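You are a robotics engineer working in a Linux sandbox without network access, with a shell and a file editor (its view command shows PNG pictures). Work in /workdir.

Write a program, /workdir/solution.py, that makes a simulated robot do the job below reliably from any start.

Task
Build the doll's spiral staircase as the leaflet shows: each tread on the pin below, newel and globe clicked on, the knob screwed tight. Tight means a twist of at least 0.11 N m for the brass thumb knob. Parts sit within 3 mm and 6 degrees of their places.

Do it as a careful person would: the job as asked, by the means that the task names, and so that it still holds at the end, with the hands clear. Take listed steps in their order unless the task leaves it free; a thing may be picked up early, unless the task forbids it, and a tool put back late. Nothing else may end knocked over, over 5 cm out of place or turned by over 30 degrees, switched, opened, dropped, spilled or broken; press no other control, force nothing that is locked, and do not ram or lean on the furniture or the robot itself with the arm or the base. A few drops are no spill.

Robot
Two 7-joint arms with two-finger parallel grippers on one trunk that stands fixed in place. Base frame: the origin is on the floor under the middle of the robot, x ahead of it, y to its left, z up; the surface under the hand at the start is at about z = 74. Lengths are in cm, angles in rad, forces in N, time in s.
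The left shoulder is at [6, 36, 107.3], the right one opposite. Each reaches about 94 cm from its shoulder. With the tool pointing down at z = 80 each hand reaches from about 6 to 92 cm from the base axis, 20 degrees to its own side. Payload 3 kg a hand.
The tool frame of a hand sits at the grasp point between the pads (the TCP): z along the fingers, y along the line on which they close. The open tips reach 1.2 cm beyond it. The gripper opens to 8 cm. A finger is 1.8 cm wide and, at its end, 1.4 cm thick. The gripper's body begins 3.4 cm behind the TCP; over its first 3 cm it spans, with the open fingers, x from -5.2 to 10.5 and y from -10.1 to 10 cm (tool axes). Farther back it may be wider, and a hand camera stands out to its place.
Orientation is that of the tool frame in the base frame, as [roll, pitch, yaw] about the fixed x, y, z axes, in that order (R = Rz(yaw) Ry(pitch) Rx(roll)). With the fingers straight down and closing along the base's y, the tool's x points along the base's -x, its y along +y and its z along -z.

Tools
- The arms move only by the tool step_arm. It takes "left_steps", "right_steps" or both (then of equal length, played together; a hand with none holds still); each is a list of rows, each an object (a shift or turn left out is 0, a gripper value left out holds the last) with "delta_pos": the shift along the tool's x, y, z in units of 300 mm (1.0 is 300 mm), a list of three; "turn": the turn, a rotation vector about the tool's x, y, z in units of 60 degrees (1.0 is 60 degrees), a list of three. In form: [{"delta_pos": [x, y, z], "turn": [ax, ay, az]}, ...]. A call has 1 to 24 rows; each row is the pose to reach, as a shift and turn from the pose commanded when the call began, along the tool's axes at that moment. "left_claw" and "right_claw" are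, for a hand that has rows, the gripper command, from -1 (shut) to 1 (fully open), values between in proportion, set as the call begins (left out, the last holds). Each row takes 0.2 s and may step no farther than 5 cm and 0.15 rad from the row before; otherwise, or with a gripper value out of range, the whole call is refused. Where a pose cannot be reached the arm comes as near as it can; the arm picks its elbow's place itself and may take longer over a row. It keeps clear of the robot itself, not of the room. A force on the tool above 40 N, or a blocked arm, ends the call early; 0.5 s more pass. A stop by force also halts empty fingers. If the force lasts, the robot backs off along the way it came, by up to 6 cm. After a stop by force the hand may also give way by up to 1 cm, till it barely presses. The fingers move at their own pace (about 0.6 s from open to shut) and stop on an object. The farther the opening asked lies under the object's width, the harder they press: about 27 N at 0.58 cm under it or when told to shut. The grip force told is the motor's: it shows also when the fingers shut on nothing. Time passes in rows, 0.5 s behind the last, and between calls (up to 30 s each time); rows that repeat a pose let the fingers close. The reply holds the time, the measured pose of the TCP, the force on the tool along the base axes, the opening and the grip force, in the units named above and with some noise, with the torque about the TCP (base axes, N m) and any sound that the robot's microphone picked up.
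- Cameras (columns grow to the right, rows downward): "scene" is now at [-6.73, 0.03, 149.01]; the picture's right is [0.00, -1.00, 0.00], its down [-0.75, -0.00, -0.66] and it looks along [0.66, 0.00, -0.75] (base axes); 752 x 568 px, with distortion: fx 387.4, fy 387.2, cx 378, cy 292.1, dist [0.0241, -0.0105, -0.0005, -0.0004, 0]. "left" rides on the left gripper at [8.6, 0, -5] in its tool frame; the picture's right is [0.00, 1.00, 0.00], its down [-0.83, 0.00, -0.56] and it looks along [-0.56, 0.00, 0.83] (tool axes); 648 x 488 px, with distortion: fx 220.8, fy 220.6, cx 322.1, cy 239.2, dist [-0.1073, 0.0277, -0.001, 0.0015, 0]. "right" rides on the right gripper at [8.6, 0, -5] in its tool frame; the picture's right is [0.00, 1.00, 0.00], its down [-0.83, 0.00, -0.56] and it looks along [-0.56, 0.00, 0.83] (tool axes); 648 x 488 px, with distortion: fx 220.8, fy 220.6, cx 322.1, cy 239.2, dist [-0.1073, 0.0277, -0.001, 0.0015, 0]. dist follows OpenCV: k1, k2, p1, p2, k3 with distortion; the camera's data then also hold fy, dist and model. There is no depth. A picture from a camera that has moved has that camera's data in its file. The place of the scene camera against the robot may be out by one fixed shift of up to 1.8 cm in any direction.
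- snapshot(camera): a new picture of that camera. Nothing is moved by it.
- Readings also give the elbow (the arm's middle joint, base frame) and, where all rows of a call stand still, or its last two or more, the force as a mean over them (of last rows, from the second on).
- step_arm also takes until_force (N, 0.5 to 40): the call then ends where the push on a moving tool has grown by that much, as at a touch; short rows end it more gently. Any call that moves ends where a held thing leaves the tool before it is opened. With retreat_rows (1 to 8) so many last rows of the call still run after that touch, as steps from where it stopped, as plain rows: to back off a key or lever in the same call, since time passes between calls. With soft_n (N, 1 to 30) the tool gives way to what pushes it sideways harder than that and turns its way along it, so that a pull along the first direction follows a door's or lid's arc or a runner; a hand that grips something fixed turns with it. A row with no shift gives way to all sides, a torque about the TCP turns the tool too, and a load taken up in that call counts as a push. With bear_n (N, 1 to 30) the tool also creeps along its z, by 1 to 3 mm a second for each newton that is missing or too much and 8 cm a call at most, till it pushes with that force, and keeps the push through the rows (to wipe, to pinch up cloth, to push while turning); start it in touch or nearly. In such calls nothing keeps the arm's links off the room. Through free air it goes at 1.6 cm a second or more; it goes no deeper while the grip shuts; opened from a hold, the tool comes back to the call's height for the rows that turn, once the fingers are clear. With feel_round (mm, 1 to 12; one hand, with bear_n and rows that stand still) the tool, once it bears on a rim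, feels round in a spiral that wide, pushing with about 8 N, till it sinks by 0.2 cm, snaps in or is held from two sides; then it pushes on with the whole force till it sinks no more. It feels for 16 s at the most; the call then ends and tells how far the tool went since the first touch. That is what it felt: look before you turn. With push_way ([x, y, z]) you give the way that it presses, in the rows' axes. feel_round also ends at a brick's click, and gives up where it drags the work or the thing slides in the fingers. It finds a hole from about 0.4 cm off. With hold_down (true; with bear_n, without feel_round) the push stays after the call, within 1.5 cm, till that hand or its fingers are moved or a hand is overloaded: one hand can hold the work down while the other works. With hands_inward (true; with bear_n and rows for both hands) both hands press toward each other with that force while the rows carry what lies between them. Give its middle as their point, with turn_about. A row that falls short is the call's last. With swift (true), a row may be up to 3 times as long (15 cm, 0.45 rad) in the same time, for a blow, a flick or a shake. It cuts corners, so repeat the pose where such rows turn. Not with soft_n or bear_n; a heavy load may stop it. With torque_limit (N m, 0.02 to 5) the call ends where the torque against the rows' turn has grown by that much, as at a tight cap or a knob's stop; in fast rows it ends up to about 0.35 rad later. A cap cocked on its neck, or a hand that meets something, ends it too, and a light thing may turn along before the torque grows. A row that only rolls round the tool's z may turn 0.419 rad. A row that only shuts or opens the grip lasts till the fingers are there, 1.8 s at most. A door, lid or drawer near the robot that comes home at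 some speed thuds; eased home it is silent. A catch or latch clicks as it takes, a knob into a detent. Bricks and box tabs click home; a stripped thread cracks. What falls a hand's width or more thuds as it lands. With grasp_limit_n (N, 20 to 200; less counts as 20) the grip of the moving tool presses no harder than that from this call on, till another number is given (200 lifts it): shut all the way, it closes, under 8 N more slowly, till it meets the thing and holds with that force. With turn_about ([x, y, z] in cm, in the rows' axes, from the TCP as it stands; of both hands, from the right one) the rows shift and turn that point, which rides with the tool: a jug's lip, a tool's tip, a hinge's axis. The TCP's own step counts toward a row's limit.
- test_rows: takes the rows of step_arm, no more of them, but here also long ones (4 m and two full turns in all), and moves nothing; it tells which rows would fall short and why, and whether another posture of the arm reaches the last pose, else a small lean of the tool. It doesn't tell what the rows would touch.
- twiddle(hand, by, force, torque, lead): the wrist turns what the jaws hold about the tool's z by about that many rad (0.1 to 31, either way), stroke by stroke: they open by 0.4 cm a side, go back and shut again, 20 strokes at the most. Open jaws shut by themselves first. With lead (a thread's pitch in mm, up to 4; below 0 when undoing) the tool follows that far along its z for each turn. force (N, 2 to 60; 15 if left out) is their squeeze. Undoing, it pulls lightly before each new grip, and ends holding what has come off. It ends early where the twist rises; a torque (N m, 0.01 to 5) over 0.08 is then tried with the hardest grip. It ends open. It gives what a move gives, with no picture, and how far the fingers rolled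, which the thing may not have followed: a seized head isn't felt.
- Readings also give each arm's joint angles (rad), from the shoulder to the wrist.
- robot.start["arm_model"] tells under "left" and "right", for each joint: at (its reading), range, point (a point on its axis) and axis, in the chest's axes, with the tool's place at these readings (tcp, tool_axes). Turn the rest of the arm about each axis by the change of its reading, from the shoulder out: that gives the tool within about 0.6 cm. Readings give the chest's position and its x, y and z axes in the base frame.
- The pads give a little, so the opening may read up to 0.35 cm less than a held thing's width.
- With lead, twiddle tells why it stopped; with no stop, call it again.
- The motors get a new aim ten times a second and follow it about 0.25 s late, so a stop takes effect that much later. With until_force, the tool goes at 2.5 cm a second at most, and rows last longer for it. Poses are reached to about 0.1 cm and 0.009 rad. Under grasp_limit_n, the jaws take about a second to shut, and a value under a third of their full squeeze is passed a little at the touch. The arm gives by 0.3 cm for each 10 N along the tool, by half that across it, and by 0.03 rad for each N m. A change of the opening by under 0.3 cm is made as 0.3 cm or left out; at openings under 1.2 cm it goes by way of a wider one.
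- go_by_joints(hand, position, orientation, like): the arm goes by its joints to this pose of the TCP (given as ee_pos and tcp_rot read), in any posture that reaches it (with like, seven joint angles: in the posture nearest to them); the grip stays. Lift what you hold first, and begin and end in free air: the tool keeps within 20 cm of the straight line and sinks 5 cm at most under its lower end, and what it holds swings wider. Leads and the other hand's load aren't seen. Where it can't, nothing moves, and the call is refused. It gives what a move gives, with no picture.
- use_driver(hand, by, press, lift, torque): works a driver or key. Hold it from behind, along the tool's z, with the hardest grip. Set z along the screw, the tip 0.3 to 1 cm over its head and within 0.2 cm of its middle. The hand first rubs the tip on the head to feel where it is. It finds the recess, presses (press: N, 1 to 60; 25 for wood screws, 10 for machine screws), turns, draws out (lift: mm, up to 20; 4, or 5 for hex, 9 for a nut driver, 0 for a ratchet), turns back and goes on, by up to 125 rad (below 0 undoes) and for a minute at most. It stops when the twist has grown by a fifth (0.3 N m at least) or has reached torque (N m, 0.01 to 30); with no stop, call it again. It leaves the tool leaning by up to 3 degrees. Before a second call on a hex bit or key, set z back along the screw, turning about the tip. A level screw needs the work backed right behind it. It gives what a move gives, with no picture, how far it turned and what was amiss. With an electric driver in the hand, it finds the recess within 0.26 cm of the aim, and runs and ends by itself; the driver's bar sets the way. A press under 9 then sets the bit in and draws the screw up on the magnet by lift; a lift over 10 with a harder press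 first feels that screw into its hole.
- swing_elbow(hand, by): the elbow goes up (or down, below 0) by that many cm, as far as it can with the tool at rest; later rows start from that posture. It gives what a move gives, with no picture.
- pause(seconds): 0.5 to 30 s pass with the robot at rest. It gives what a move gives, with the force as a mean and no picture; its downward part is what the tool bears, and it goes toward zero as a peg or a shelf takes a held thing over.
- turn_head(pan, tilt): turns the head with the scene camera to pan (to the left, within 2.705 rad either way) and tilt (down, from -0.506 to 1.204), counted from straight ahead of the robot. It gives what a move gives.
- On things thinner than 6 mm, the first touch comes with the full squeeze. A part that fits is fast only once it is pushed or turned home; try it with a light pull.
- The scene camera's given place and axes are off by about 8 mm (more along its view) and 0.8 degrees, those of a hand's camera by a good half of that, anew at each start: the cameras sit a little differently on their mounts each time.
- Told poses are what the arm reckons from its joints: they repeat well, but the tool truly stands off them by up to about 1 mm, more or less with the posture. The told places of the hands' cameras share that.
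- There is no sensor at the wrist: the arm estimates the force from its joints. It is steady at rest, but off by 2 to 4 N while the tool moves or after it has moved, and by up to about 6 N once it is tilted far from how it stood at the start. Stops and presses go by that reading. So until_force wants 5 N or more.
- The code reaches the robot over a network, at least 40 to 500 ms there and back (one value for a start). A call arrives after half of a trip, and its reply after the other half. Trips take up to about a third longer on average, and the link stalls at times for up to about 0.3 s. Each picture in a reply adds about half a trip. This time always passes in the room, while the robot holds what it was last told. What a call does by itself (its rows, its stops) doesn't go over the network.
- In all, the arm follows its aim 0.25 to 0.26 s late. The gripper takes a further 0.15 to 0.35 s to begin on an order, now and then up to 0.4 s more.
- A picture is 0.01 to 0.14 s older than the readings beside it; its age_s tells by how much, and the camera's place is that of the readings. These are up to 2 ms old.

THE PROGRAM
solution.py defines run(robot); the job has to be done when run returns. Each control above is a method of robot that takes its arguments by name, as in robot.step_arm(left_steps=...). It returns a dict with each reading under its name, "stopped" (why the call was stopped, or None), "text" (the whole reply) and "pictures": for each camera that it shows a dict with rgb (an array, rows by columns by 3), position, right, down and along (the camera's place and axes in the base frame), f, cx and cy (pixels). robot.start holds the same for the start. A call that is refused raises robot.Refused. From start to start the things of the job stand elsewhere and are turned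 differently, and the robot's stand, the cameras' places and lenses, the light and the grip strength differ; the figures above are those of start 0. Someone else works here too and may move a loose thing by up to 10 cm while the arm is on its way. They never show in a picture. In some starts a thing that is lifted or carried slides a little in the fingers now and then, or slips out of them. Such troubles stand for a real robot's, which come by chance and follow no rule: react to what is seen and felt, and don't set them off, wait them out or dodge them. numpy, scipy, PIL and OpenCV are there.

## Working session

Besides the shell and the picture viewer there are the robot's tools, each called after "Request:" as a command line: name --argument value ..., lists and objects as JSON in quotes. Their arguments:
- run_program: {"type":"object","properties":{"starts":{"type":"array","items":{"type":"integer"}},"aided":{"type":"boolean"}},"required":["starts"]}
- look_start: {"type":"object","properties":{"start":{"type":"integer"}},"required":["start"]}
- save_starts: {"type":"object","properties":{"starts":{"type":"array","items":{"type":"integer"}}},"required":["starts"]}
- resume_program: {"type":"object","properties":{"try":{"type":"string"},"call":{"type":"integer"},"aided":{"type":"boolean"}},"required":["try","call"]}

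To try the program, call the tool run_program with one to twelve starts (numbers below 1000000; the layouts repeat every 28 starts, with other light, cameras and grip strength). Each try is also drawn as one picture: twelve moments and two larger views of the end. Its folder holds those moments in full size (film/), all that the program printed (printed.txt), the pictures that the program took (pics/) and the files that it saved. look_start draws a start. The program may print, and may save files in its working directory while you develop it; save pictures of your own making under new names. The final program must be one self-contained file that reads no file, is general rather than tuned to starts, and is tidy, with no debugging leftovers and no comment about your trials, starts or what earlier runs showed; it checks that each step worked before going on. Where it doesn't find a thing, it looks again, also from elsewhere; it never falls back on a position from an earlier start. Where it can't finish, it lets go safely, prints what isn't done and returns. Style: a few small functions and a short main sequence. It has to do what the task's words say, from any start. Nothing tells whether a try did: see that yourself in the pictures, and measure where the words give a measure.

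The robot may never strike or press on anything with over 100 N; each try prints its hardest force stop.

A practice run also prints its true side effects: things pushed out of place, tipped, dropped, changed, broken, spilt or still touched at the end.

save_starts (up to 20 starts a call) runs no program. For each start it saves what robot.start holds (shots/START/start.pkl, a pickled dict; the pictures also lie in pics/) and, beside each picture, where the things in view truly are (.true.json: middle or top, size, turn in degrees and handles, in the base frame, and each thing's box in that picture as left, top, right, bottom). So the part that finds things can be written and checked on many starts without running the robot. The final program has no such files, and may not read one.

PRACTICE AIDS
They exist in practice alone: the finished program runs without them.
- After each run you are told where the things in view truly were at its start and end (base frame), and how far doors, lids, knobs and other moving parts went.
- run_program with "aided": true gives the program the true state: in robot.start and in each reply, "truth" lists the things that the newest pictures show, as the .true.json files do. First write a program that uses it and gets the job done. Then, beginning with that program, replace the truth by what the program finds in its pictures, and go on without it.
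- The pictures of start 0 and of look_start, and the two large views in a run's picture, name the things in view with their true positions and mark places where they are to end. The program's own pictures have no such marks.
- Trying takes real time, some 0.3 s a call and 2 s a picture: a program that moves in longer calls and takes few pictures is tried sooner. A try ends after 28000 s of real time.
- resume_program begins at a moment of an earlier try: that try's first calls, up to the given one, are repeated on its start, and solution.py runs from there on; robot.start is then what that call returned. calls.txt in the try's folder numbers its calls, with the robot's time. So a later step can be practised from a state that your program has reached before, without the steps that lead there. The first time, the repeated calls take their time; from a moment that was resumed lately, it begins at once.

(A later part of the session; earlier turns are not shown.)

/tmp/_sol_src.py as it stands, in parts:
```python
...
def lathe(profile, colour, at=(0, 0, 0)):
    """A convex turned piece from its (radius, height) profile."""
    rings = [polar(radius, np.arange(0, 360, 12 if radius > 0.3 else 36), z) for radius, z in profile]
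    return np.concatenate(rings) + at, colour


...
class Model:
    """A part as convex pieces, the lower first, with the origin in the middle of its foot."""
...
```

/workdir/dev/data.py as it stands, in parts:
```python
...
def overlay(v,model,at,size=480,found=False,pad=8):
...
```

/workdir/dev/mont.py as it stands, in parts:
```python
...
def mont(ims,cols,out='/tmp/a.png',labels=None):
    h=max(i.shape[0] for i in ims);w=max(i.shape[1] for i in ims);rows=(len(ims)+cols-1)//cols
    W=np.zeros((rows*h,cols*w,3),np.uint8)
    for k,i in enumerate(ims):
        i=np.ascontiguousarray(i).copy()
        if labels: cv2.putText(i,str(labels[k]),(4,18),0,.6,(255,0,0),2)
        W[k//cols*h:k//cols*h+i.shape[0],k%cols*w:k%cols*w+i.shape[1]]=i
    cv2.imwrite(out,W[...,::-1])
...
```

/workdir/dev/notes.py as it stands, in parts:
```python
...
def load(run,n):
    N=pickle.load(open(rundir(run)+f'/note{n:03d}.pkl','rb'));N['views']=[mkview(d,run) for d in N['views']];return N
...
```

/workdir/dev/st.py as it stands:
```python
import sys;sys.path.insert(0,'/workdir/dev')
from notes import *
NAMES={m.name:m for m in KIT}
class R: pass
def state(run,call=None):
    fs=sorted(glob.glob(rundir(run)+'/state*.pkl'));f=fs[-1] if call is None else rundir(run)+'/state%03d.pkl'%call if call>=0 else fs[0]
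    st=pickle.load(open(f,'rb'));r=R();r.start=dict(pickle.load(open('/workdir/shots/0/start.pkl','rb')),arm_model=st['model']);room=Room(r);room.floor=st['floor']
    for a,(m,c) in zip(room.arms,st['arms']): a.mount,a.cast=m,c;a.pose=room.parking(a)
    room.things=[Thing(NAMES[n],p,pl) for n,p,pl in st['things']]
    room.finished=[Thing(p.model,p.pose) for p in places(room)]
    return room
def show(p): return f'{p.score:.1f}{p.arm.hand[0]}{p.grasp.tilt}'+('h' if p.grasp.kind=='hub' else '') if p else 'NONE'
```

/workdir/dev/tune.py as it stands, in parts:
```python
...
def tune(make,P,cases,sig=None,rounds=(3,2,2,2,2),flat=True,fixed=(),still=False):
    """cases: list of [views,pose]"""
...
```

Request:
resume_program --try "018_start0" --call 51 --aided true

```text
start 0: the program crashed; ended at 121 s after 13 calls; force stops 0; side effects: none; picture: runs/026_start0/film.png
truly, at the start (base frame, cm): stair tread middle [48.5, 18.1, 78.7], turned -17.0 degrees; stair tread middle [62.2, -34.1, 78.7], turned -79.0 degrees; stair tread middle [49.1, 31.5, 78.7], turned -83.0 degrees; stair tread middle [48.8, -27.2, 78.7], turned 23.0 degrees; stair tread middle [59.2, 20.9, 78.7], turned -105.0 degrees; stair tread middle [58.3, -14.0, 78.7], turned -63.0 degrees; stair tread middle [58.6, 40.5, 78.7], turned 178.0 degrees; stair tread middle [44.2, -38.3, 78.5], turned 64.0 degrees; stair tread middle [68.8, 18.2, 78.7], turned 16.0 degrees; stair tread middle [69.3, -14.6, 78.7], turned 71.0 degrees; stair tread middle [70.9, 32.4, 78.7], turned 60.0 degrees; wide landing middle [71.6, -33.2, 78.7], turned -109.0 degrees; wooden collar middle [53.3, 4.2, 75.9], turned -150.0 degrees; tiny bay topiary middle [59.3, -24.0, 77.4], turned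 -22.0 degrees; brass thumb knob middle [59.1, 33.1, 76.2], turned 56.0 degrees; newel post middle [48.8, 1.4, 78.4], turned -90.0 degrees
truly, at the end (base frame, cm): stair tread middle [48.5, 18.1, 78.7], turned -17.0 degrees; stair tread middle [62.2, -34.1, 78.7], turned -79.0 degrees; stair tread middle [49.1, 31.5, 78.7], turned -83.0 degrees; stair tread middle [48.8, -27.2, 78.7], turned 23.0 degrees; stair tread middle [59.2, 20.9, 78.7], turned -105.0 degrees; stair tread middle [58.3, -14.0, 78.7], turned -63.0 degrees; stair tread middle [58.6, 40.5, 78.7], turned 178.0 degrees; stair tread middle [44.2, -38.3, 78.5], turned 64.0 degrees; stair tread middle [68.8, 18.2, 78.7], turned 16.0 degrees; stair tread middle [69.3, -14.6, 78.7], turned 71.0 degrees; stair tread middle [70.9, 32.4, 78.7], turned 60.0 degrees; wide landing middle [71.6, -33.2, 78.7], turned -109.0 degrees; wooden collar middle [53.3, 4.2, 75.9], turned -150.0 degrees; tiny bay topiary middle [59.3, -24.0, 77.4], turned -22.0 degrees; brass thumb knob middle [55.9, 36.0, 76.3], turned 111.0 degrees; newel post middle [48.8, 1.4, 78.4], turned -90.0 degrees
left 0 1.6084822704886772
[1] c58 refit knob at [59.18 33.13 75.08] [ 0.  -0.   9.9] d [0.06 0.03 0.13] [ 0. -0.  0.] q 0.37
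[2] c60 refit knob at [59.17 33.11 75.12] [-0.  -0.   9.9] d [-0.01 -0.01  0.04] [-0. -0. -0.] q 0.35
   STOP 64 step_arm stopped in row 6 (left hand): the held thing left the tool; the commanded pose is now the measured one
   TROUBLE c64 the knob has slipped out of the fingers
Traceback (most recent call last):
  File "solution.py", line 1605, in run
    target=look_at_guide(room,arm,place,plan.target)
  File "solution.py", line 1351, in look_at_guide
    room.travel(arm, stand)
    ~~~~~~~~~~~^^^^^^^^^^^^
  File "solution.py", line 821, in travel
    arm.run(path)
    ~~~~~~~^^^^^^
  File "solution.py", line 659, in run
    stopped = self.follow(path)["stopped"]
              ~~~~~~~~~~~^^^^^^
  File "solution.py", line 649, in follow
    reply = self.call("step_arm", **{self.hand + "_steps": rows_from(self.aim, chunk)}, **options)
  File "solution.py", line 576, in call
    return self.read(getattr(self.robot, control)(**arguments))
           ~~~~~~~~~^^^^^^^^^^^^^^^^^^^^^^^^^^^^^^^^^^^^^^^^^^^
  File "solution.py", line 571, in read
    raise Trouble(f"the {name} has slipped out of the fingers")
<run_path>.Trouble: the knob has slipped out of the fingers
```

```bash
cd /workdir; cat runs/026_start0/printed.txt | cut -c1-600
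```

```text
left 0 1.6084822704886772
[1] c58 refit knob at [59.18 33.13 75.08] [ 0.  -0.   9.9] d [0.06 0.03 0.13] [ 0. -0.  0.] q 0.37
[2] c60 refit knob at [59.17 33.11 75.12] [-0.  -0.   9.9] d [-0.01 -0.01  0.04] [-0. -0. -0.] q 0.35
   STOP 64 step_arm stopped in row 6 (left hand): the held thing left the tool; the commanded pose is now the measured one
   TROUBLE c64 the knob has slipped out of the fingers
Traceback (most recent call last):
  File "solution.py", line 1605, in run
    target=look_at_guide(room,arm,place,plan.target)
  File "solution.py", line 1351, in look_at_guide
    room.travel(arm, stand)
    ~~~~~~~~~~~^^^^^^^^^^^^
  File "solution.py", line 821, in travel
    arm.run(path)
    ~~~~~~~^^^^^^
  File "solution.py", line 659, in run
    stopped = self.follow(path)["stopped"]
              ~~~~~~~~~~~^^^^^^
  File "solution.py", line 649, in follow
    reply = self.call("step_arm", **{self.hand + "_steps": rows_from(self.aim, chunk)}, **options)
  File "solution.py", line 576, in call
    return self.read(getattr(self.robot, control)(**arguments))
           ~~~~~~~~~^^^^^^^^^^^^^^^^^^^^^^^^^^^^^^^^^^^^^^^^^^^
  File "solution.py", line 571, in read
    raise Trouble(f"the {name} has slipped out of the fingers")
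<run_path>.Trouble: the knob has slipped out of the fingers
```

```bash
cd /workdir; tail -14 runs/026_start0/calls.txt; python dev/jn.py 026 52 70; ls runs/026_start0/pics runs/026_start0/film; cat dev/jn.py; python dev/notes.py 026 1 2
```

```text
51 92.6 s pause
52 97.3 s step_arm
53 98.5 s step_arm
54 103.6 s step_arm
55 103.6 s snapshot
56 109.2 s step_arm
57 110.2 s step_arm
58 110.2 s snapshot
59 113.0 s step_arm
60 113.0 s snapshot
61 115.7 s step_arm
62 116.9 s step_arm
63 119.2 s step_arm
64 120.7 s step_arm
runs/026_start0/film:
00_67s.png
01_67s.png
02_93s.png
03_93s.png
04_99s.png
05_99s.png
06_109s.png
07_109s.png
08_116s.png
09_116s.png
10_121s.png
11_121s.png

runs/026_start0/pics:
069_left.json
069_left.png
073_left.json
073_left.png
075_left.json
075_left.png
import sys;sys.path.insert(0,'/workdir/dev')
from st import *
run=sys.argv[1];room=state(run);lo,hi=map(int,sys.argv[2:4]);thr=float(sys.argv[4]) if len(sys.argv)>4 else 0
last=[None,None]
for l in open(rundir(run)+'/joints.txt'):
    r=eval(l)
    for i,arm in enumerate(room.arms):
        p,o,j,f=r[1+i];T=pose(p,Rotation.from_euler('xyz',o).as_matrix())
        if lo<=r[0]<=hi and (last[i] is None or max(apart(T,last[i])[0]/4,apart(T,last[i])[1]/10)>1):
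            m,links,sp=arm.postures(T);piv=arm.forward(np.array([j]))[1][0];mp=arm.forward(m)[1][0]
            if np.linalg.norm(piv[3]-mp[3])>thr: print(r[0],arm.hand[0],np.round(p),'real',np.round(j,2),'model',m[0].round(2),'elbow',piv[3].round(),'d',(piv[3]-mp[3]).round(),'sp %.1f'%sp[0])
            last[i]=T
if thr==0: print(room.arms[1].limits.T)Traceback (most recent call last):
  File "/workdir/dev/jn.py", line 3, in <module>
    run=sys.argv[1];room=state(run);lo,hi=map(int,sys.argv[2:4]);thr=float(sys.argv[4]) if len(sys.argv)>4 else 0
                         ~~~~~^^^^^
  File "/workdir/dev/st.py", line 6, in state
    fs=sorted(glob.glob(rundir(run)+'/state*.pkl'));f=fs[-1] if call is None else rundir(run)+'/state%03d.pkl'%call if call>=0 else fs[0]
                                                      ~~^^^^
IndexError: list index out of range
```

View /workdir/runs/026_start0/film.png

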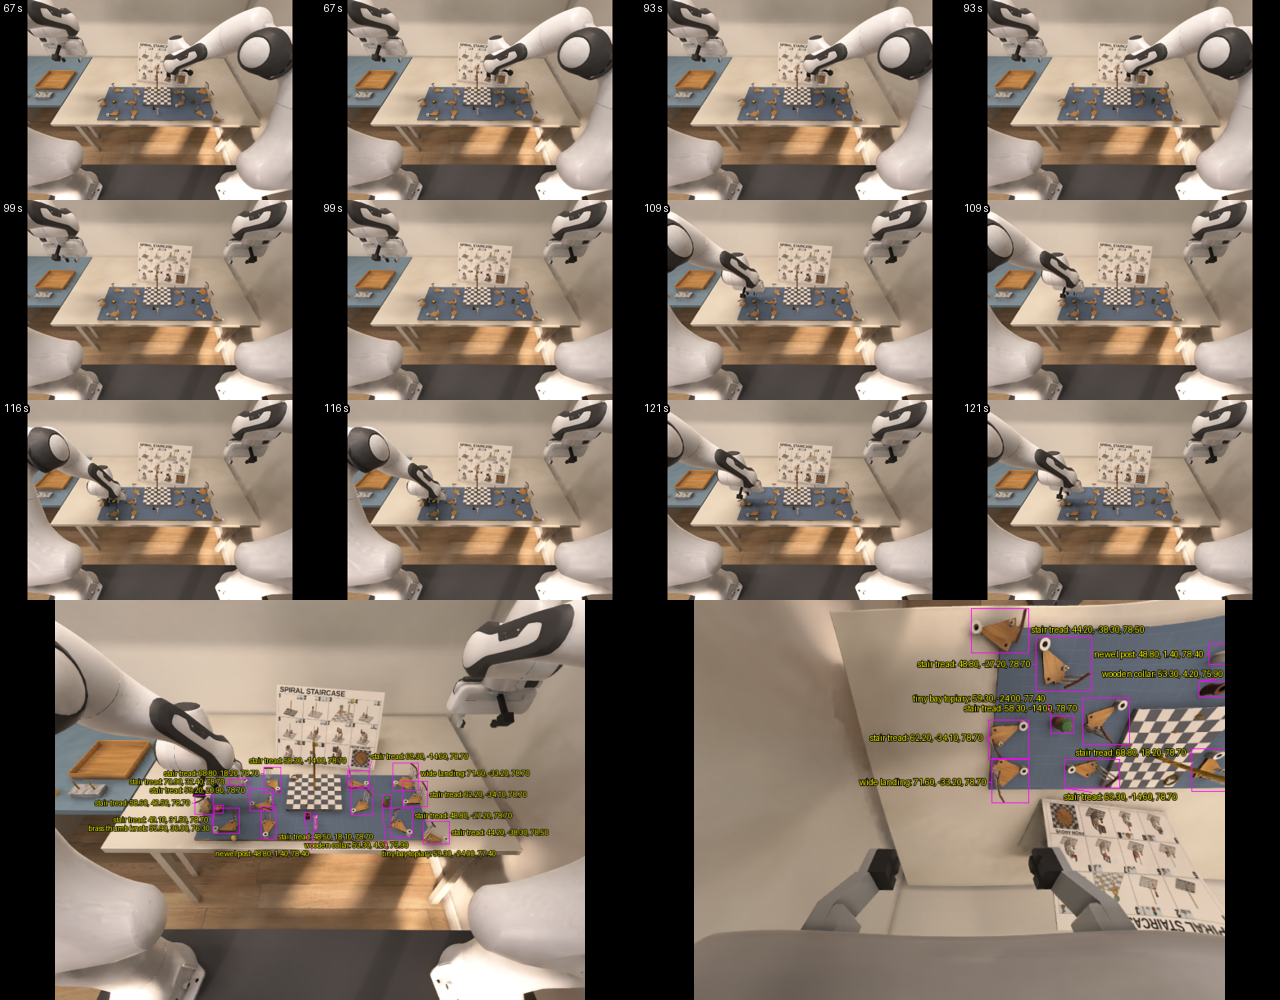

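```bash
cd /workdir; python - <<'E'
for run in ('026','025','024','023'):
    print(run)
    for l in open(f'runs/{run}_start0/joints.txt'):
        r=eval(l)
        if 58<r[0]<70: print(r[0],r[1][0],r[1][1],r[1][3])
E
grep -n "hold" runs/018_start0/printed.txt | cut -c1-170 | head -70
```

```text
026
59 [59.2, 33.13, 79.47] [3.14, 0.0, 3.052] [1.8, -0.4, -0.6]
61 [59.13, 33.05, 76.52] [3.14, 0.0, 3.052] [1.1, 0.1, -0.8]
62 [59.13, 33.04, 76.52] [3.14, 0.0, 3.052] [1.2, 0.1, -0.8]
63 [59.16, 33.01, 79.52] [3.14, 0.0, 3.052] [2.8, 0.6, -0.7]
64 [56.6, 33.51, 86.48] [3.14, 0.002, 3.046] [2.0, -1.2, 0.8]
025
60 [59.19, 33.13, 77.09] [3.138, 0.002, 1.22] [1.1, 1.2, -0.4]
61 [59.19, 33.14, 77.07] [3.14, 0.002, 1.22] [1.0, 1.0, -0.4]
62 [59.18, 33.14, 80.06] [3.14, 0.002, 1.22] [2.6, 0.5, -0.9]
63 [67.96, -0.64, 101.47] [3.138, 0.0, 0.531] [1.5, -0.9, 0.8]
64 [67.8, -0.65, 101.5] [3.139, 0.0, 0.52] [2.1, -0.8, -0.6]
66 [64.85, 4.59, 101.48] [-3.14, 0.007, 0.52] [2.4, -1.5, -1.4]
68 [66.38, 2.05, 101.83] [-3.102, 0.147, 0.527] [0.1, -2.1, -0.3]
69 [66.35, 2.0, 101.11] [-3.102, 0.147, 0.527] [1.7, -0.3, -1.0]
024
60 [59.2, 33.15, 77.07] [3.141, 0.002, 1.218] [1.3, 1.0, -0.7]
61 [59.2, 33.16, 77.06] [3.141, 0.002, 1.218] [1.3, 0.8, -0.9]
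62 [59.18, 33.13, 80.03] [3.141, 0.002, 1.218] [1.7, 0.9, -1.0]
63 [67.87, -0.68, 101.44] [3.142, 0.0, 0.523] [1.9, -1.2, 0.9]
64 [67.85, -0.67, 101.43] [3.142, 0.0, 0.523] [1.8, -1.1, 1.0]
66 [64.83, 4.58, 101.52] [3.142, 0.0, 0.523] [2.6, -1.3, -1.4]
68 [66.96, 2.43, 102.37] [-3.127, -0.065, 0.543] [-0.1, -1.4, -0.6]
69 [66.96, 2.43, 101.71] [-3.127, -0.065, 0.543] [0.6, -0.8, -0.6]
023
59 [59.12, 33.0, 76.96] [-3.141, -0.001, 1.223] [1.2, -0.7, -1.2]
60 [59.12, 33.0, 76.95] [-3.141, -0.001, 1.223] [1.1, -0.7, -1.1]
61 [59.14, 32.97, 79.94] [-3.141, -0.001, 1.223] [1.8, -0.7, -3.8]
62 [67.83, -0.57, 101.48] [-3.142, 0.002, 0.53] [1.6, 0.8, 0.1]
63 [67.83, -0.57, 101.51] [-3.142, 0.002, 0.532] [1.6, 0.7, 0.1]
65 [64.77, 4.57, 101.5] [3.141, 0.002, 0.523] [1.3, -0.7, 0.0]
67 [66.62, 2.25, 102.02] [-3.124, 0.007, 0.532] [1.6, 0.8, 0.2]
68 [67.09, 2.52, 101.35] [-3.124, 0.007, 0.532] [0.8, 0.1, 0.0]
69 [67.18, 2.53, 100.47] [-3.124, 0.007, 0.532] [2.8, 0.3, 0.3]
7:[3] c61 hold topiary d [-0.08 -0.03  0.01] [-0.4  0.1  0.6] q 0.60 w [-15.46, -8.87, 0.41, -0.4, 0.3, -60.9] g 2.25
13:[7] c81 hold topiary d [-0.7  -0.06  0.14] [0.8 5.2 0.3] q 0.48 w [6.15, 10.69, 0.99, -3.3, 4.0, -150.2] g 2.07
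16:[9] c85 hold topiary d [ 0.16  0.01 -0.02] [ 0.3  1.3 -0.2] q 0.34 w [6.9, 7.72, 0.01, -1.2, 0.9, -149.9] g 2.09
22:[13] c102 hold newel d [ 0.05  0.03 -0.02] [ 0.3 -1.1  1.1] q 0.59 w [-8.4, 5.48, 1.66, 0.1, 1.1, 14.1] g 1.12
25:[15] c106 hold newel d [ 0.01  0.   -0.02] [0.1 0.  0. ] q 0.46 w [-7.65, 2.61, 0.23, 0.3, 0.0, 14.9] g 1.12
32:[19] c128 hold globe d [ 0.12  0.01 -0.08] [-1.1  0.7 -0. ] q 0.68 w [-7.05, -0.39, 7.83, 0.7, 0.9, -164.7] g 1.5
35:[21] c132 hold globe d [ 0.03  0.04 -0.01] [-0.  0.  0.] q 0.54 w [-7.76, 2.67, 7.04, 0.0, -0.0, -164.9] g 1.5
36:[22] c134 hold globe d [-0.1  -0.03  0.08] [-0.   0.4 -0.1] q 0.54 w [-7.67, 2.67, 8.21, -0.1, 0.2, -164.8] g 1.5
38:[23] c137 hold globe d [ 0.06  0.02 -0.04] [ 0. -0. -0.] q 0.54 w [-7.82, 2.65, 6.99, -0.1, -0.2, -164.8] g 1.5
39:[24] c139 hold globe d [-0.04 -0.01  0.03] [-0.7  0.2  0. ] q 0.61 w [-7.75, 2.59, 8.18, 0.6, 0.1, -164.7] g 1.5
41:[25] c142 hold globe d [ 0.14  0.02 -0.09] [-0.7 -0.6  0.3] q 0.55 w [-7.98, 2.49, 7.0, 1.0, -0.2, -165.2] g 1.51
42:[26] c144 hold globe d [-0.13  0.01  0.07] [-0.1  0.2 -0.2] q 0.57 w [-7.89, 2.52, 8.19, 1.0, 0.0, -165.1] g 1.51
44:[27] c147 hold globe d [ 0.07 -0.   -0.05] [-0. -0.  0.] q 0.50 w [-7.73, 2.58, 7.03, -0.1, 0.2, -165.1] g 1.51
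45:[28] c149 hold globe d [-0.09 -0.01  0.05] [ 0.  0. -0.] q 0.59 w [-7.65, 2.55, 8.18, -0.1, 0.2, -165.1] g 1.51
47:[29] c152 hold globe d [ 0.08  0.02 -0.03] [-0.9 -0.5  0.6] q 0.53 w [-7.76, 2.68, 7.03, 1.1, -0.6, -165.3] g 1.51
48:[30] c154 hold globe d [-0.03 -0.01  0.02] [-0.  0.  0.] q 0.61 w [-7.75, 2.61, 8.19, 1.1, -0.6, -165.3] g 1.51
50:[31] c157 hold globe d [ 0.06  0.02 -0.03] [-0.1 -0.1  0.2] q 0.54 w [-7.86, 2.66, 7.03, 0.2, -0.1, -165.0] g 1.51
51:[32] c159 hold globe d [-0.12 -0.02  0.06] [0.1 0.3 0.1] q 0.48 w [-7.77, 2.75, 8.16, 0.1, 0.1, -165.1] g 1.51
53:[33] c162 hold globe d [ 0.08  0.04 -0.02] [0.3 0.1 0.2] q 0.45 w [-8.01, 2.61, 6.43, -0.2, 0.3, -165.4] g 1.51
60:[37] c185 hold tread d [0.05 0.07 0.05] [ 0.7 -0.7 -1. ] q 0.56 w [-0.07, -3.48, 20.73, -0.3, -0.5, -178.7] g 0.36
62:[39] c189 hold tread d [0.01 0.01 0.02] [ 0.1  0.  -0.2] q 0.50 w [0.77, -0.08, 20.44, 0.1, -0.1, -179.8] g 0.36
63:[40] c194 hold tread d [0.1  0.08 0.02] [-0.1  0.3 -0.7] q 0.46 w [0.81, -0.07, 0.1, 0.4, -0.6, -179.8] g 0.36
69:[44] c215 hold tread d [-0.09 -0.21 -0.11] [ 1.9 -0.2  0.3] q 0.52 w [1.86, -3.3, 20.67, 1.0, -0.6, -148.5] g 0.34
71:[46] c219 hold tread d [ 0.03 -0.08 -0.02] [0.4 0.2 0.5] q 0.55 w [0.66, 0.11, 20.41, 0.3, -0.5, -149.9] g 0.34
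72:[47] c224 hold tread d [ 0.12 -0.03 -0.05] [ 0.1  0.  -0. ] q 0.34 w [0.69, 0.12, 1.52, 0.0, 0.2, -150.1] g 0.34
78:[51] c248 hold tread d [-0.05 -0.18 -0.23] [ 1.8 -0.3  0.5] q 0.52 w [3.24, -2.33, 20.9, 1.5, 0.1, -119.0] g 0.34
80:[53] c252 hold tread d [ 0.09 -0.14 -0.06] [0.9 0.4 0.9] q 0.56 w [0.71, 0.14, 20.49, 0.9, -0.6, -119.7] g 0.34
82:[54] c256 hold tread d [ 0.06 -0.06 -0.04] [ 0.6  0.4 -0. ] q 0.42 w [0.72, 0.08, 3.16, 0.1, -0.6, -119.5] g 0.34
88:[58] c276 hold tread d [-0.13 -0.15 -0.04] [1.1 0.1 0.7] q 0.49 w [4.26, -0.81, 20.64, 1.2, 0.2, -89.5] g 0.34
90:[60] c280 hold tread d [ 0.03 -0.14 -0.07] [1.  0.  0.8] q 0.52 w [0.68, 0.11, 20.53, 1.4, 0.6, -89.7] g 0.32
91:[61] c284 hold tread d [ 0.14 -0.11 -0.12] [0.9 0.4 0.3] q 0.44 w [0.65, 0.03, 4.69, 0.7, -0.0, -89.4] g 0.32
97:[65] c307 hold tread d [-0.13 -0.16 -0.14] [1.7 0.1 0.3] q 0.43 w [4.14, 0.96, 20.69, 1.0, 1.2, -58.9] g 0.34
99:[67] c312 hold tread d [ 0.08 -0.01 -0.04] [ 0.1 -0.   0. ] q 0.45 w [0.67, 0.02, 20.48, 0.1, 0.0, -60.1] g 0.32
101:[68] c316 hold tread d [ 0.11 -0.01 -0.06] [0. 0. 0.] q 0.37 w [0.71, -0.05, 7.17, -0.4, 0.1, -60.1] g 0.32
102:[69] c318 hold tread d [-0.11 -0.06  0.03] [ 0.4 -0.1  0.6] q 0.39 w [0.66, -0.03, 8.18, 0.1, 0.6, -60.0] g 0.32
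104:[70] c321 hold tread d [ 0.16 -0.   -0.04] [0. 0. 0.] q 0.38 w [0.71, -0.02, 6.37, 0.1, -0.1, -59.7] g 0.34
109:[74] c342 hold tread d [-0.02 -0.19  0.05] [1.3 1.4 0.6] q 0.43 w [4.21, 1.13, 20.71, 1.8, 0.3, -59.2] g 0.34
111:[76] c346 hold tread d [ 0.04 -0.07 -0.06] [ 0.5 -0.   0.1] q 0.47 w [0.56, 0.02, 20.54, 0.3, 0.4, -59.7] g 0.34
112:[77] c350 hold tread d [ 0.21 -0.23 -0.21] [1.7 0.3 1.4] q 0.40 w [0.56, 0.01, 6.28, 1.7, 1.5, -59.8] g 0.34
117:[81] c371 hold tread d [-0.09 -0.12 -0.02] [ 1.7  0.9 -0.3] q 0.43 w [4.23, 1.03, 20.68, 1.4, -0.1, -58.6] g 0.35
119:[83] c375 hold tread d [ 0.06 -0.08 -0.06] [ 0.5 -0.1  0.2] q 0.48 w [0.59, -0.01, 20.5, 0.4, 0.3, -59.6] g 0.35
121:[84] c379 hold tread d [ 0.04 -0.14 -0.07] [1.  0.2 0.9] q 0.41 w [0.57, -0.04, 6.84, 0.8, 1.1, -59.8] g 0.34
122:[85] c381 hold tread d [-0.03  0.08  0.09] [-0.8 -0.  -0.4] q 0.38 w [0.6, -0.05, 7.94, 0.3, 0.6, -60.1] g 0.34
124:[86] c384 hold tread d [ 0.15 -0.19 -0.15] [1.6 0.3 1.2] q 0.37 w [0.56, -0.01, 6.3, 1.8, 1.0, -59.2] g 0.34
129:[90] c405 hold tread d [-0.03 -0.2  -0.  ] [1.5 1.1 0.2] q 0.41 w [4.15, 1.13, 20.75, 1.4, 0.1, -59.1] g 0.34
131:[92] c409 hold tread d [ 0.15 -0.09 -0.14] [ 0.7 -0.2  0.3] q 0.46 w [0.59, -0.07, 20.61, 0.4, 0.6, -59.6] g 0.34
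133:[93] c413 hold tread d [ 0.15 -0.16 -0.1 ] [1.  0.7 1. ] q 0.39 w [0.62, -0.0, 6.32, 1.5, 0.7, -59.8] g 0.34
138:[97] c434 hold tread d [-0.13 -0.1  -0.01] [ 1.5  0.6 -0.3] q 0.42 w [4.27, 0.99, 20.67, 0.9, 0.1, -58.8] g 0.34
140:[99] c438 hold tread d [ 0.03 -0.01 -0.02] [ 0.1 -0.  -0. ] q 0.48 w [0.58, -0.01, 20.46, 0.0, 0.3, -59.8] g 0.34
142:[100] c442 hold tread d [ 0.02 -0.14 -0.12] [ 1.  -0.   0.7] q 0.39 w [0.62, -0.03, 6.88, 0.7, 0.8, -59.9] g 0.34
143:[101] c444 hold tread d [-0.13  0.03  0.14] [-0.1 -0.   0.1] q 0.38 w [0.53, 0.05, 7.89, 0.7, 0.8, -60.1] g 0.34
144:[102] c447 hold tread d [ 0.43 -0.03 -0.27] [0.  0.1 0. ] q 0.38 w [0.67, -0.1, 6.49, 0.1, 0.2, -59.8] g 0.34
149:[106] c468 hold tread d [-0.19 -0.09  0.1 ] [1.2 0.6 0.5] q 0.43 w [4.23, 1.03, 20.57, 1.1, 0.7, -59.2] g 0.34
151:[108] c472 hold tread d [ 0.04 -0.06 -0.09] [ 0.5 -0.1  0.1] q 0.47 w [0.6, -0.03, 20.42, 0.0, 0.1, -59.7] g 0.34
153:[109] c476 hold tread d [ 0.1  -0.18 -0.14] [1.2 0.2 1. ] q 0.39 w [0.55, -0.03, 6.32, 1.3, 1.0, -60.0] g 0.32
158:[113] c497 hold tread d [-0.04 -0.16 -0.  ] [1.  0.8 0.2] q 0.43 w [4.25, 1.12, 20.71, 1.1, 0.1, -59.5] g 0.34
160:[115] c501 hold tread d [ 0.1  -0.04 -0.1 ] [ 0.2 -0.6  0.2] q 0.45 w [0.62, -0.07, 20.55, -0.6, 0.5, -60.0] g 0.34
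162:[116] c505 hold tread d [ 0.1  -0.22 -0.1 ] [1.4 0.4 1.4] q 0.38 w [0.58, -0.03, 6.3, 1.6, 1.3, -59.8] g 0.34
167:[120] c526 hold tread d [-0.08 -0.12  0.05] [1.5 1.2 0.4] q 0.44 w [4.31, 1.04, 20.66, 1.7, 0.3, -59.1] g 0.34
169:[122] c530 hold tread d [ 0.03 -0.03 -0.03] [ 0.2 -0.2  0.1] q 0.46 w [0.55, -0.03, 20.51, 0.1, 0.5, -59.8] g 0.34
171:[123] c534 hold tread d [ 0.01 -0.08 -0.02] [0.6 0.2 0.6] q 0.40 w [0.59, -0.1, 6.8, 0.4, 0.6, -59.8] g 0.34
172:[124] c536 hold tread d [-0.    0.11  0.11] [-1.   0.2 -0.5] q 0.40 w [0.63, -0.08, 7.84, -0.0, -0.4, -60.2] g 0.34
174:[125] c539 hold tread d [-0.02 -0.01 -0.03] [ 0.1 -0.1 -0. ] q 0.38 w [0.58, -0.07, 6.78, -0.1, 0.1, -60.2] g 0.34
175:[126] c541 hold tread d [-0.07  0.03  0.11] [-0.3 -0.2  0.1] q 0.38 w [0.55, -0.01, 7.81, -0.3, 0.2, -60.5] g 0.34
176:[127] c544 hold tread d [ 0.19 -0.22 -0.16] [1.6 0.6 1.2] q 0.42 w [0.55, -0.03, 6.23, 1.8, 0.9, -57.8] g 0.34
181:[131] c562 hold tread d [-0.08 -0.1  -0.15] [ 1.4 -0.2  0.3] q 0.44 w [4.2, 0.97, 20.79, 0.7, 1.1, -59.0] g 0.35
183:[133] c566 hold tread d [ 0.09 -0.1  -0.11] [ 0.6 -0.1  0.4] q 0.47 w [0.57, -0.1, 20.58, 0.2, 0.6, -59.5] g 0.35
185:[134] c570 hold tread d [ 0.24 -0.01 -0.19] [0.1 0.  0. ] q 0.39 w [0.68, -0.11, 7.05, -0.3, 0.1, -60.0] g 0.35
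186:[135] c572 hold tread d [0.   0.03 0.05] [-0.3  0.3 -0.3] q 0.38 w [0.71, -0.11, 8.22, -0.3, -0.4, -60.0] g 0.35
188:[136] c575 hold tread d [ 0.04  0.01 -0.09] [ 0.1 -0.1 -0. ] q 0.36 w [0.69, -0.11, 7.19, 0.1, 0.1, -60.0] g 0.35
```

View /tmp/a.png

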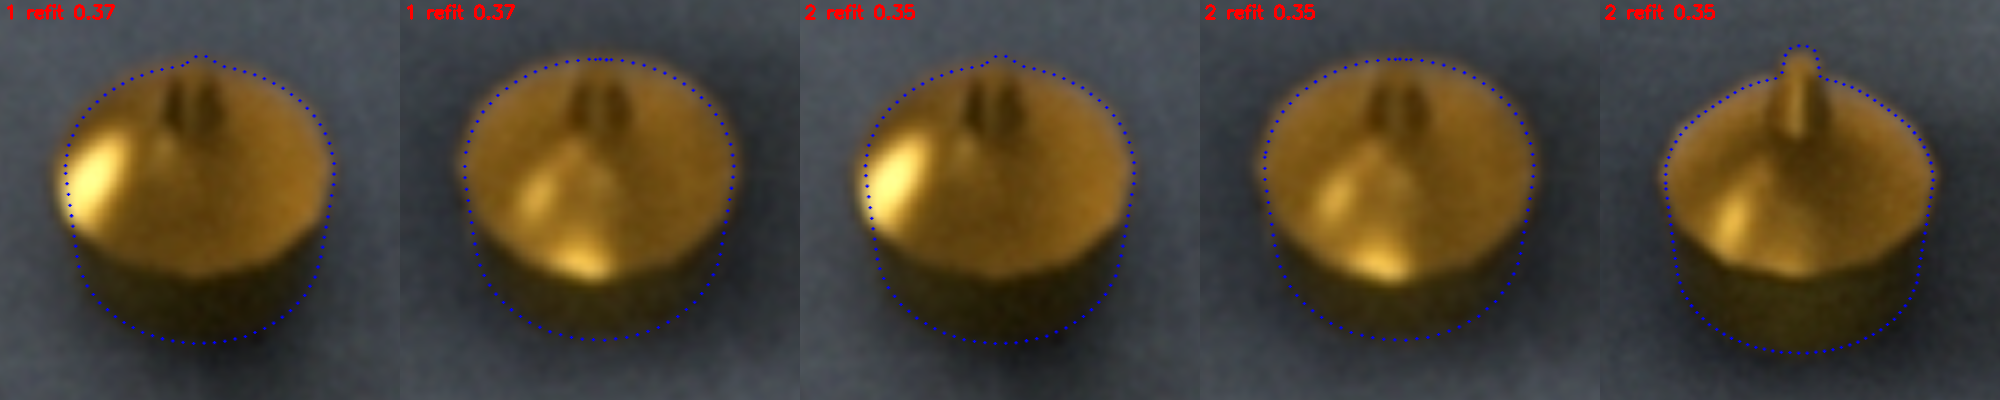

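```bash
cd /workdir; cat dev/tune.py; cat dev/notes.py; python dev/notes.py 025 3 9 11
```

```text
"""fits model parameters to calibrated views"""
import sys;sys.path.insert(0,'/workdir/dev')
from data import *
import inspect,sol
_s=inspect.getsource(outline).replace('def outline','def outline2').replace('carry(at, corners)','carry(at, corners[:,:3])').replace('carry(at, points)','carry(at, points[:,:3])')
exec(_s)
class Wide: pass
def tune(make,P,cases,sig=None,rounds=(3,2,2,2,2),flat=True,fixed=(),still=False):
    """cases: list of [views,pose]"""
    keys=[k for k in P if k not in fixed];P=dict(P);P0=dict(P)
    for reach in rounds:
        m=make(**P);w=Wide();ds=[make(**{**P,k:P[k]+1e-4}) for k in keys]
        w.pieces=[(np.concatenate([c]+[(d.pieces[i][0]-c)*1e4 for d in ds],1),col) for i,(c,col) in enumerate(m.pieces)]
        n=len(keys);N=n+6*len(cases);J=[];G=[];W=[]
        for ci,(views,at) in enumerate(cases):
            for v in views:
                pts,nr,col=outline2(v,w,at)
                if len(pts)<8: continue
                p=pts[:,:3];sp=v.project(carry(at,p));g,wt=edges(v,sp,nr,col,reach)
                j=np.zeros((len(p),N))
                for k in range(n): j[:,k]=((v.project(carry(at,p+1e-3*pts[:,3+3*k:6+3*k]))-sp)*nr).sum(1)*1e3
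                for k,way in enumerate(np.eye(6)): j[:,n+6*ci+k]=((v.project(carry(pose(way[:3]*1e-3+at[:3,3],turn(way[3:]*1e-3)@at[:3,:3]),p))-sp)*nr).sum(1)*1e3
                J.append(j);G.append(g);W.append(wt)
        J,G,W=map(np.concatenate,(J,G,W))
        S=np.r_[[(sig or {}).get(k,.1)**-2 for k in keys],np.tile([1,1,10,1e8 if flat else 10,1e8 if flat else 10,10],len(cases))]
        if still:S[n:]=1e9
        dr=np.r_[[P[k]-P0[k] for k in keys],np.zeros(6*len(cases))]
        x=np.zeros(N)
        for tol in np.geomspace(.7*reach,.3*reach,5):
            t=W/(1+((G-J@x)/tol)**2)**2
            H=J.T*t@J+np.diag(S);x=np.linalg.solve(H,J.T*t@G-S*dr)
        for i,k in enumerate(keys):P[k]+=x[i]
        for ci,c in enumerate(cases):
            d=x[n+6*ci:n+6*ci+6];c[1]=pose(c[1][:3,3]+d[:3],turn(d[3:])@c[1][:3,:3])
        r=G-J@x
    sd=np.sqrt(np.diag(np.linalg.inv(H)))
    print('rms',np.sqrt(np.sum(t*r*r)/t.sum()),'q',np.mean(W/(1+r**4)),len(r))
    print('  '.join(f'{k}={P[k]:.3f}±{sd[i]:.3f}' for i,k in enumerate(keys)))
    return P
def near(V,at,model,d=20):
    c=carry(at,model.middle)
    return sorted([v for v in V if np.linalg.norm(v.eye-c)<d and in_sight(v,carry(at,model.points)).mean()>.7],key=lambda v:np.linalg.norm(v.eye-c))
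import sys;sys.path.insert(0,'/workdir/dev')
from data import *
ALL={m.name:m for m in globals().copy().values() if isinstance(m,Model)}
def rundir(run): return glob.glob(f'/workdir/runs/{run}*')[0]
import functools
@functools.cache
def picmap(run):
    P=sorted((f for f in glob.glob(rundir(run)+'/pics/*.png') if '/000_' not in f),key=lambda f:int(f.split('/')[-1].split('_')[0]))
    C=[int(l.split()[0]) for l in open(rundir(run)+'/calls.txt') if 'snapshot' in l]
    return dict(zip(C[::-1],P[::-1]))
def mkview(d,run):
    v=View.__new__(View);v.__dict__.update(d)
    v.rgb=np.float32(d['rgb'] if 'rgb' in d else cv2.imread(picmap(run)[d['key']])[...,::-1]);return v.balance(d['cast'])
def load(run,n):
    N=pickle.load(open(rundir(run)+f'/note{n:03d}.pkl','rb'));N['views']=[mkview(d,run) for d in N['views']];return N
if __name__=='__main__':
    ims=[];L=[];full='-f' in sys.argv;a=[x for x in sys.argv[1:] if x[0]!='-'];size=320 if '-s' in sys.argv else 400
    for n in a[1:]:
        for n in (range(int(n.split(':')[0]),int(n.split(':')[1])+1) if ':' in n else [int(n)]):
            N=load(a[0],n)
            for v in N['views'][-1:] if '-l' in sys.argv else N['views']:
                if full:
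                    im=np.uint8(v.rgb).copy();P=outline(v,ALL[N['model']],N['at'])[0]
                    for q in v.project(carry(N['at'],P))[::3]: im[np.clip(int(q[1]+.5),0,487),np.clip(int(q[0]+.5),0,647)]=(0,255,0)
                    ims.append(im[::-1,::-1][70:])
                else: ims.append(overlay(v,ALL[N['model']],N['at'],size,pad=20 if '-w' in sys.argv else 8))
                L.append(f"{n} {N['tag']} {N['quality']:.2f}")
    mont(ims,min(len(ims),3 if full else (6 if size==320 else 5)),labels=L)
```

View /tmp/a.png

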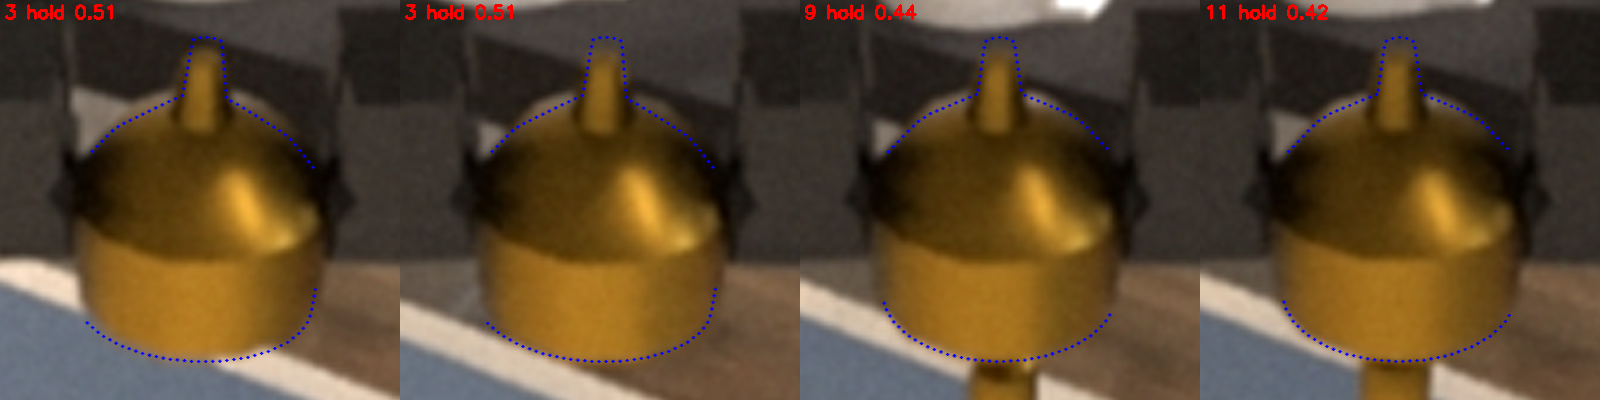

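```bash
cd /workdir; cat > /tmp/tk.py <<'E'
import sys;sys.path.insert(0,'/workdir/dev')
from tune import *
from notes import *
def make(r0,h0,r1,r2,h2,r3,r4,r5,h5,s0,s1,h6):
    return Model('knob',[lathe([(r0,0),(r1,h0),(r2,h2),(r3,1.55),(r4,1.8),(r5,h5)],'brass'),lathe([(s0,h5),(s1,h6)],'brass')])
P=dict(r0=1.1,h0=.1,r1=1.24,r2=1.25,h2=1.25,r3=1.1,r4=.8,r5=.3,h5=2.03,s0=.22,s1=.13,h6=2.58)
cases=[]
for run,n in (('026',2),('025',2),('024',2),('023',2),('025',11),('025',9),('025',10)):
    N=load(run,n);print(N['tag'],len(N['views']));cases.append([N['views'],N['at']])
P=tune(make,P,cases,sig=dict(h6=.03,h0=.03))
for c in cases: print(c[1][:3,3])
m=make(**P)
mont([overlay(v,m,c[1],320,pad=8) for c in (cases[0],cases[1]) for v in c[0]]+[overlay(c[0][0],m,c[1],320,pad=8) for c in cases[4:]],5)
E
python /tmp/tk.py
```

```text
refit 3
refit 3
refit 3
refit 2
hold 1
hold 1
hold 1Traceback (most recent call last):
  File "/tmp/tk.py", line 10, in <module>
    P=tune(make,P,cases,sig=dict(h6=.03,h0=.03))
  File "/workdir/dev/tune.py", line 13, in tune
    w.pieces=[(np.concatenate([c]+[(d.pieces[i][0]-c)*1e4 for d in ds],1),col) for i,(c,col) in enumerate(m.pieces)]
                                    ~~~~~~~~~~~~~~^~
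ValueError: operands could not be broadcast together with shapes (180,3) (160,3) 
```

View /tmp/a.png

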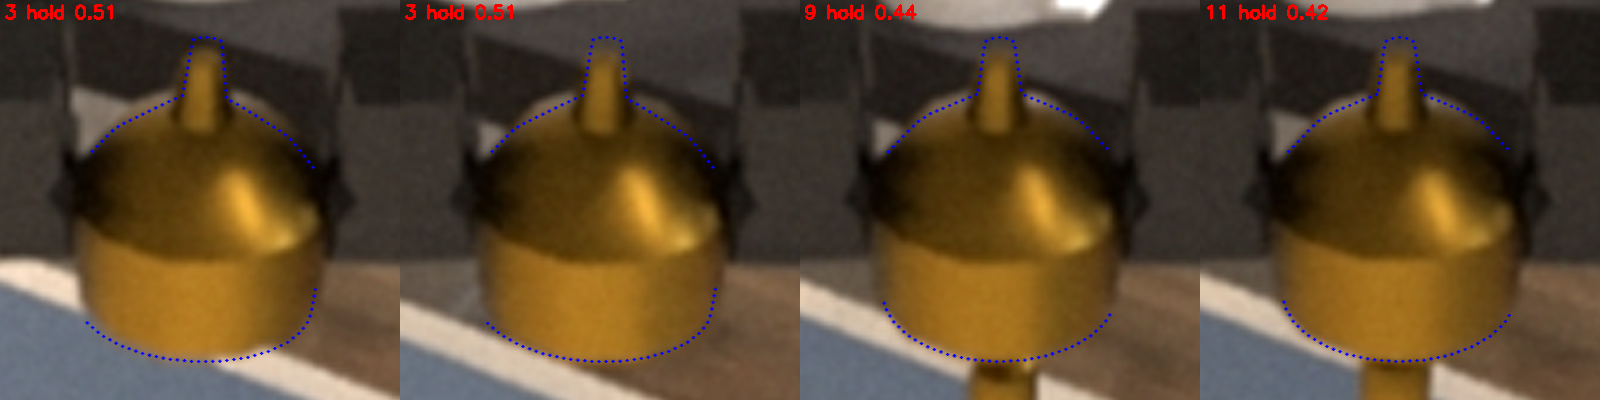

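```bash
cd /workdir; sed -i 's/r5=.3,/r5=.45,/; s/P=tune(make,P,cases,sig=dict(h6=.03,h0=.03))/P=tune(make,P,cases,sig=dict(h6=.03,h0=.03),fixed=("r5",))/' /tmp/tk.py; python /tmp/tk.py
```

```text
refit 3
refit 3
refit 3
refit 2
hold 1
hold 1
hold 1
rms 0.28471082945442544 q 0.46600677967735543 1252
r0=1.100±0.100  h0=0.123±0.023  r1=1.119±0.012  r2=1.228±0.009  h2=1.291±0.032  r3=1.045±0.022  r4=0.737±0.037  h5=1.974±0.029  s0=0.174±0.041  s1=0.124±0.016  h6=2.566±0.023
[59.153 33.111 75.079]
[59.16  33.13  75.067]
[59.147 33.13  75.075]
[59.184 33.207 75.141]
[-0.18   0.005  2.13 ]
[-0.189 -0.009  2.113]
[-0.134  0.004  2.082]
```

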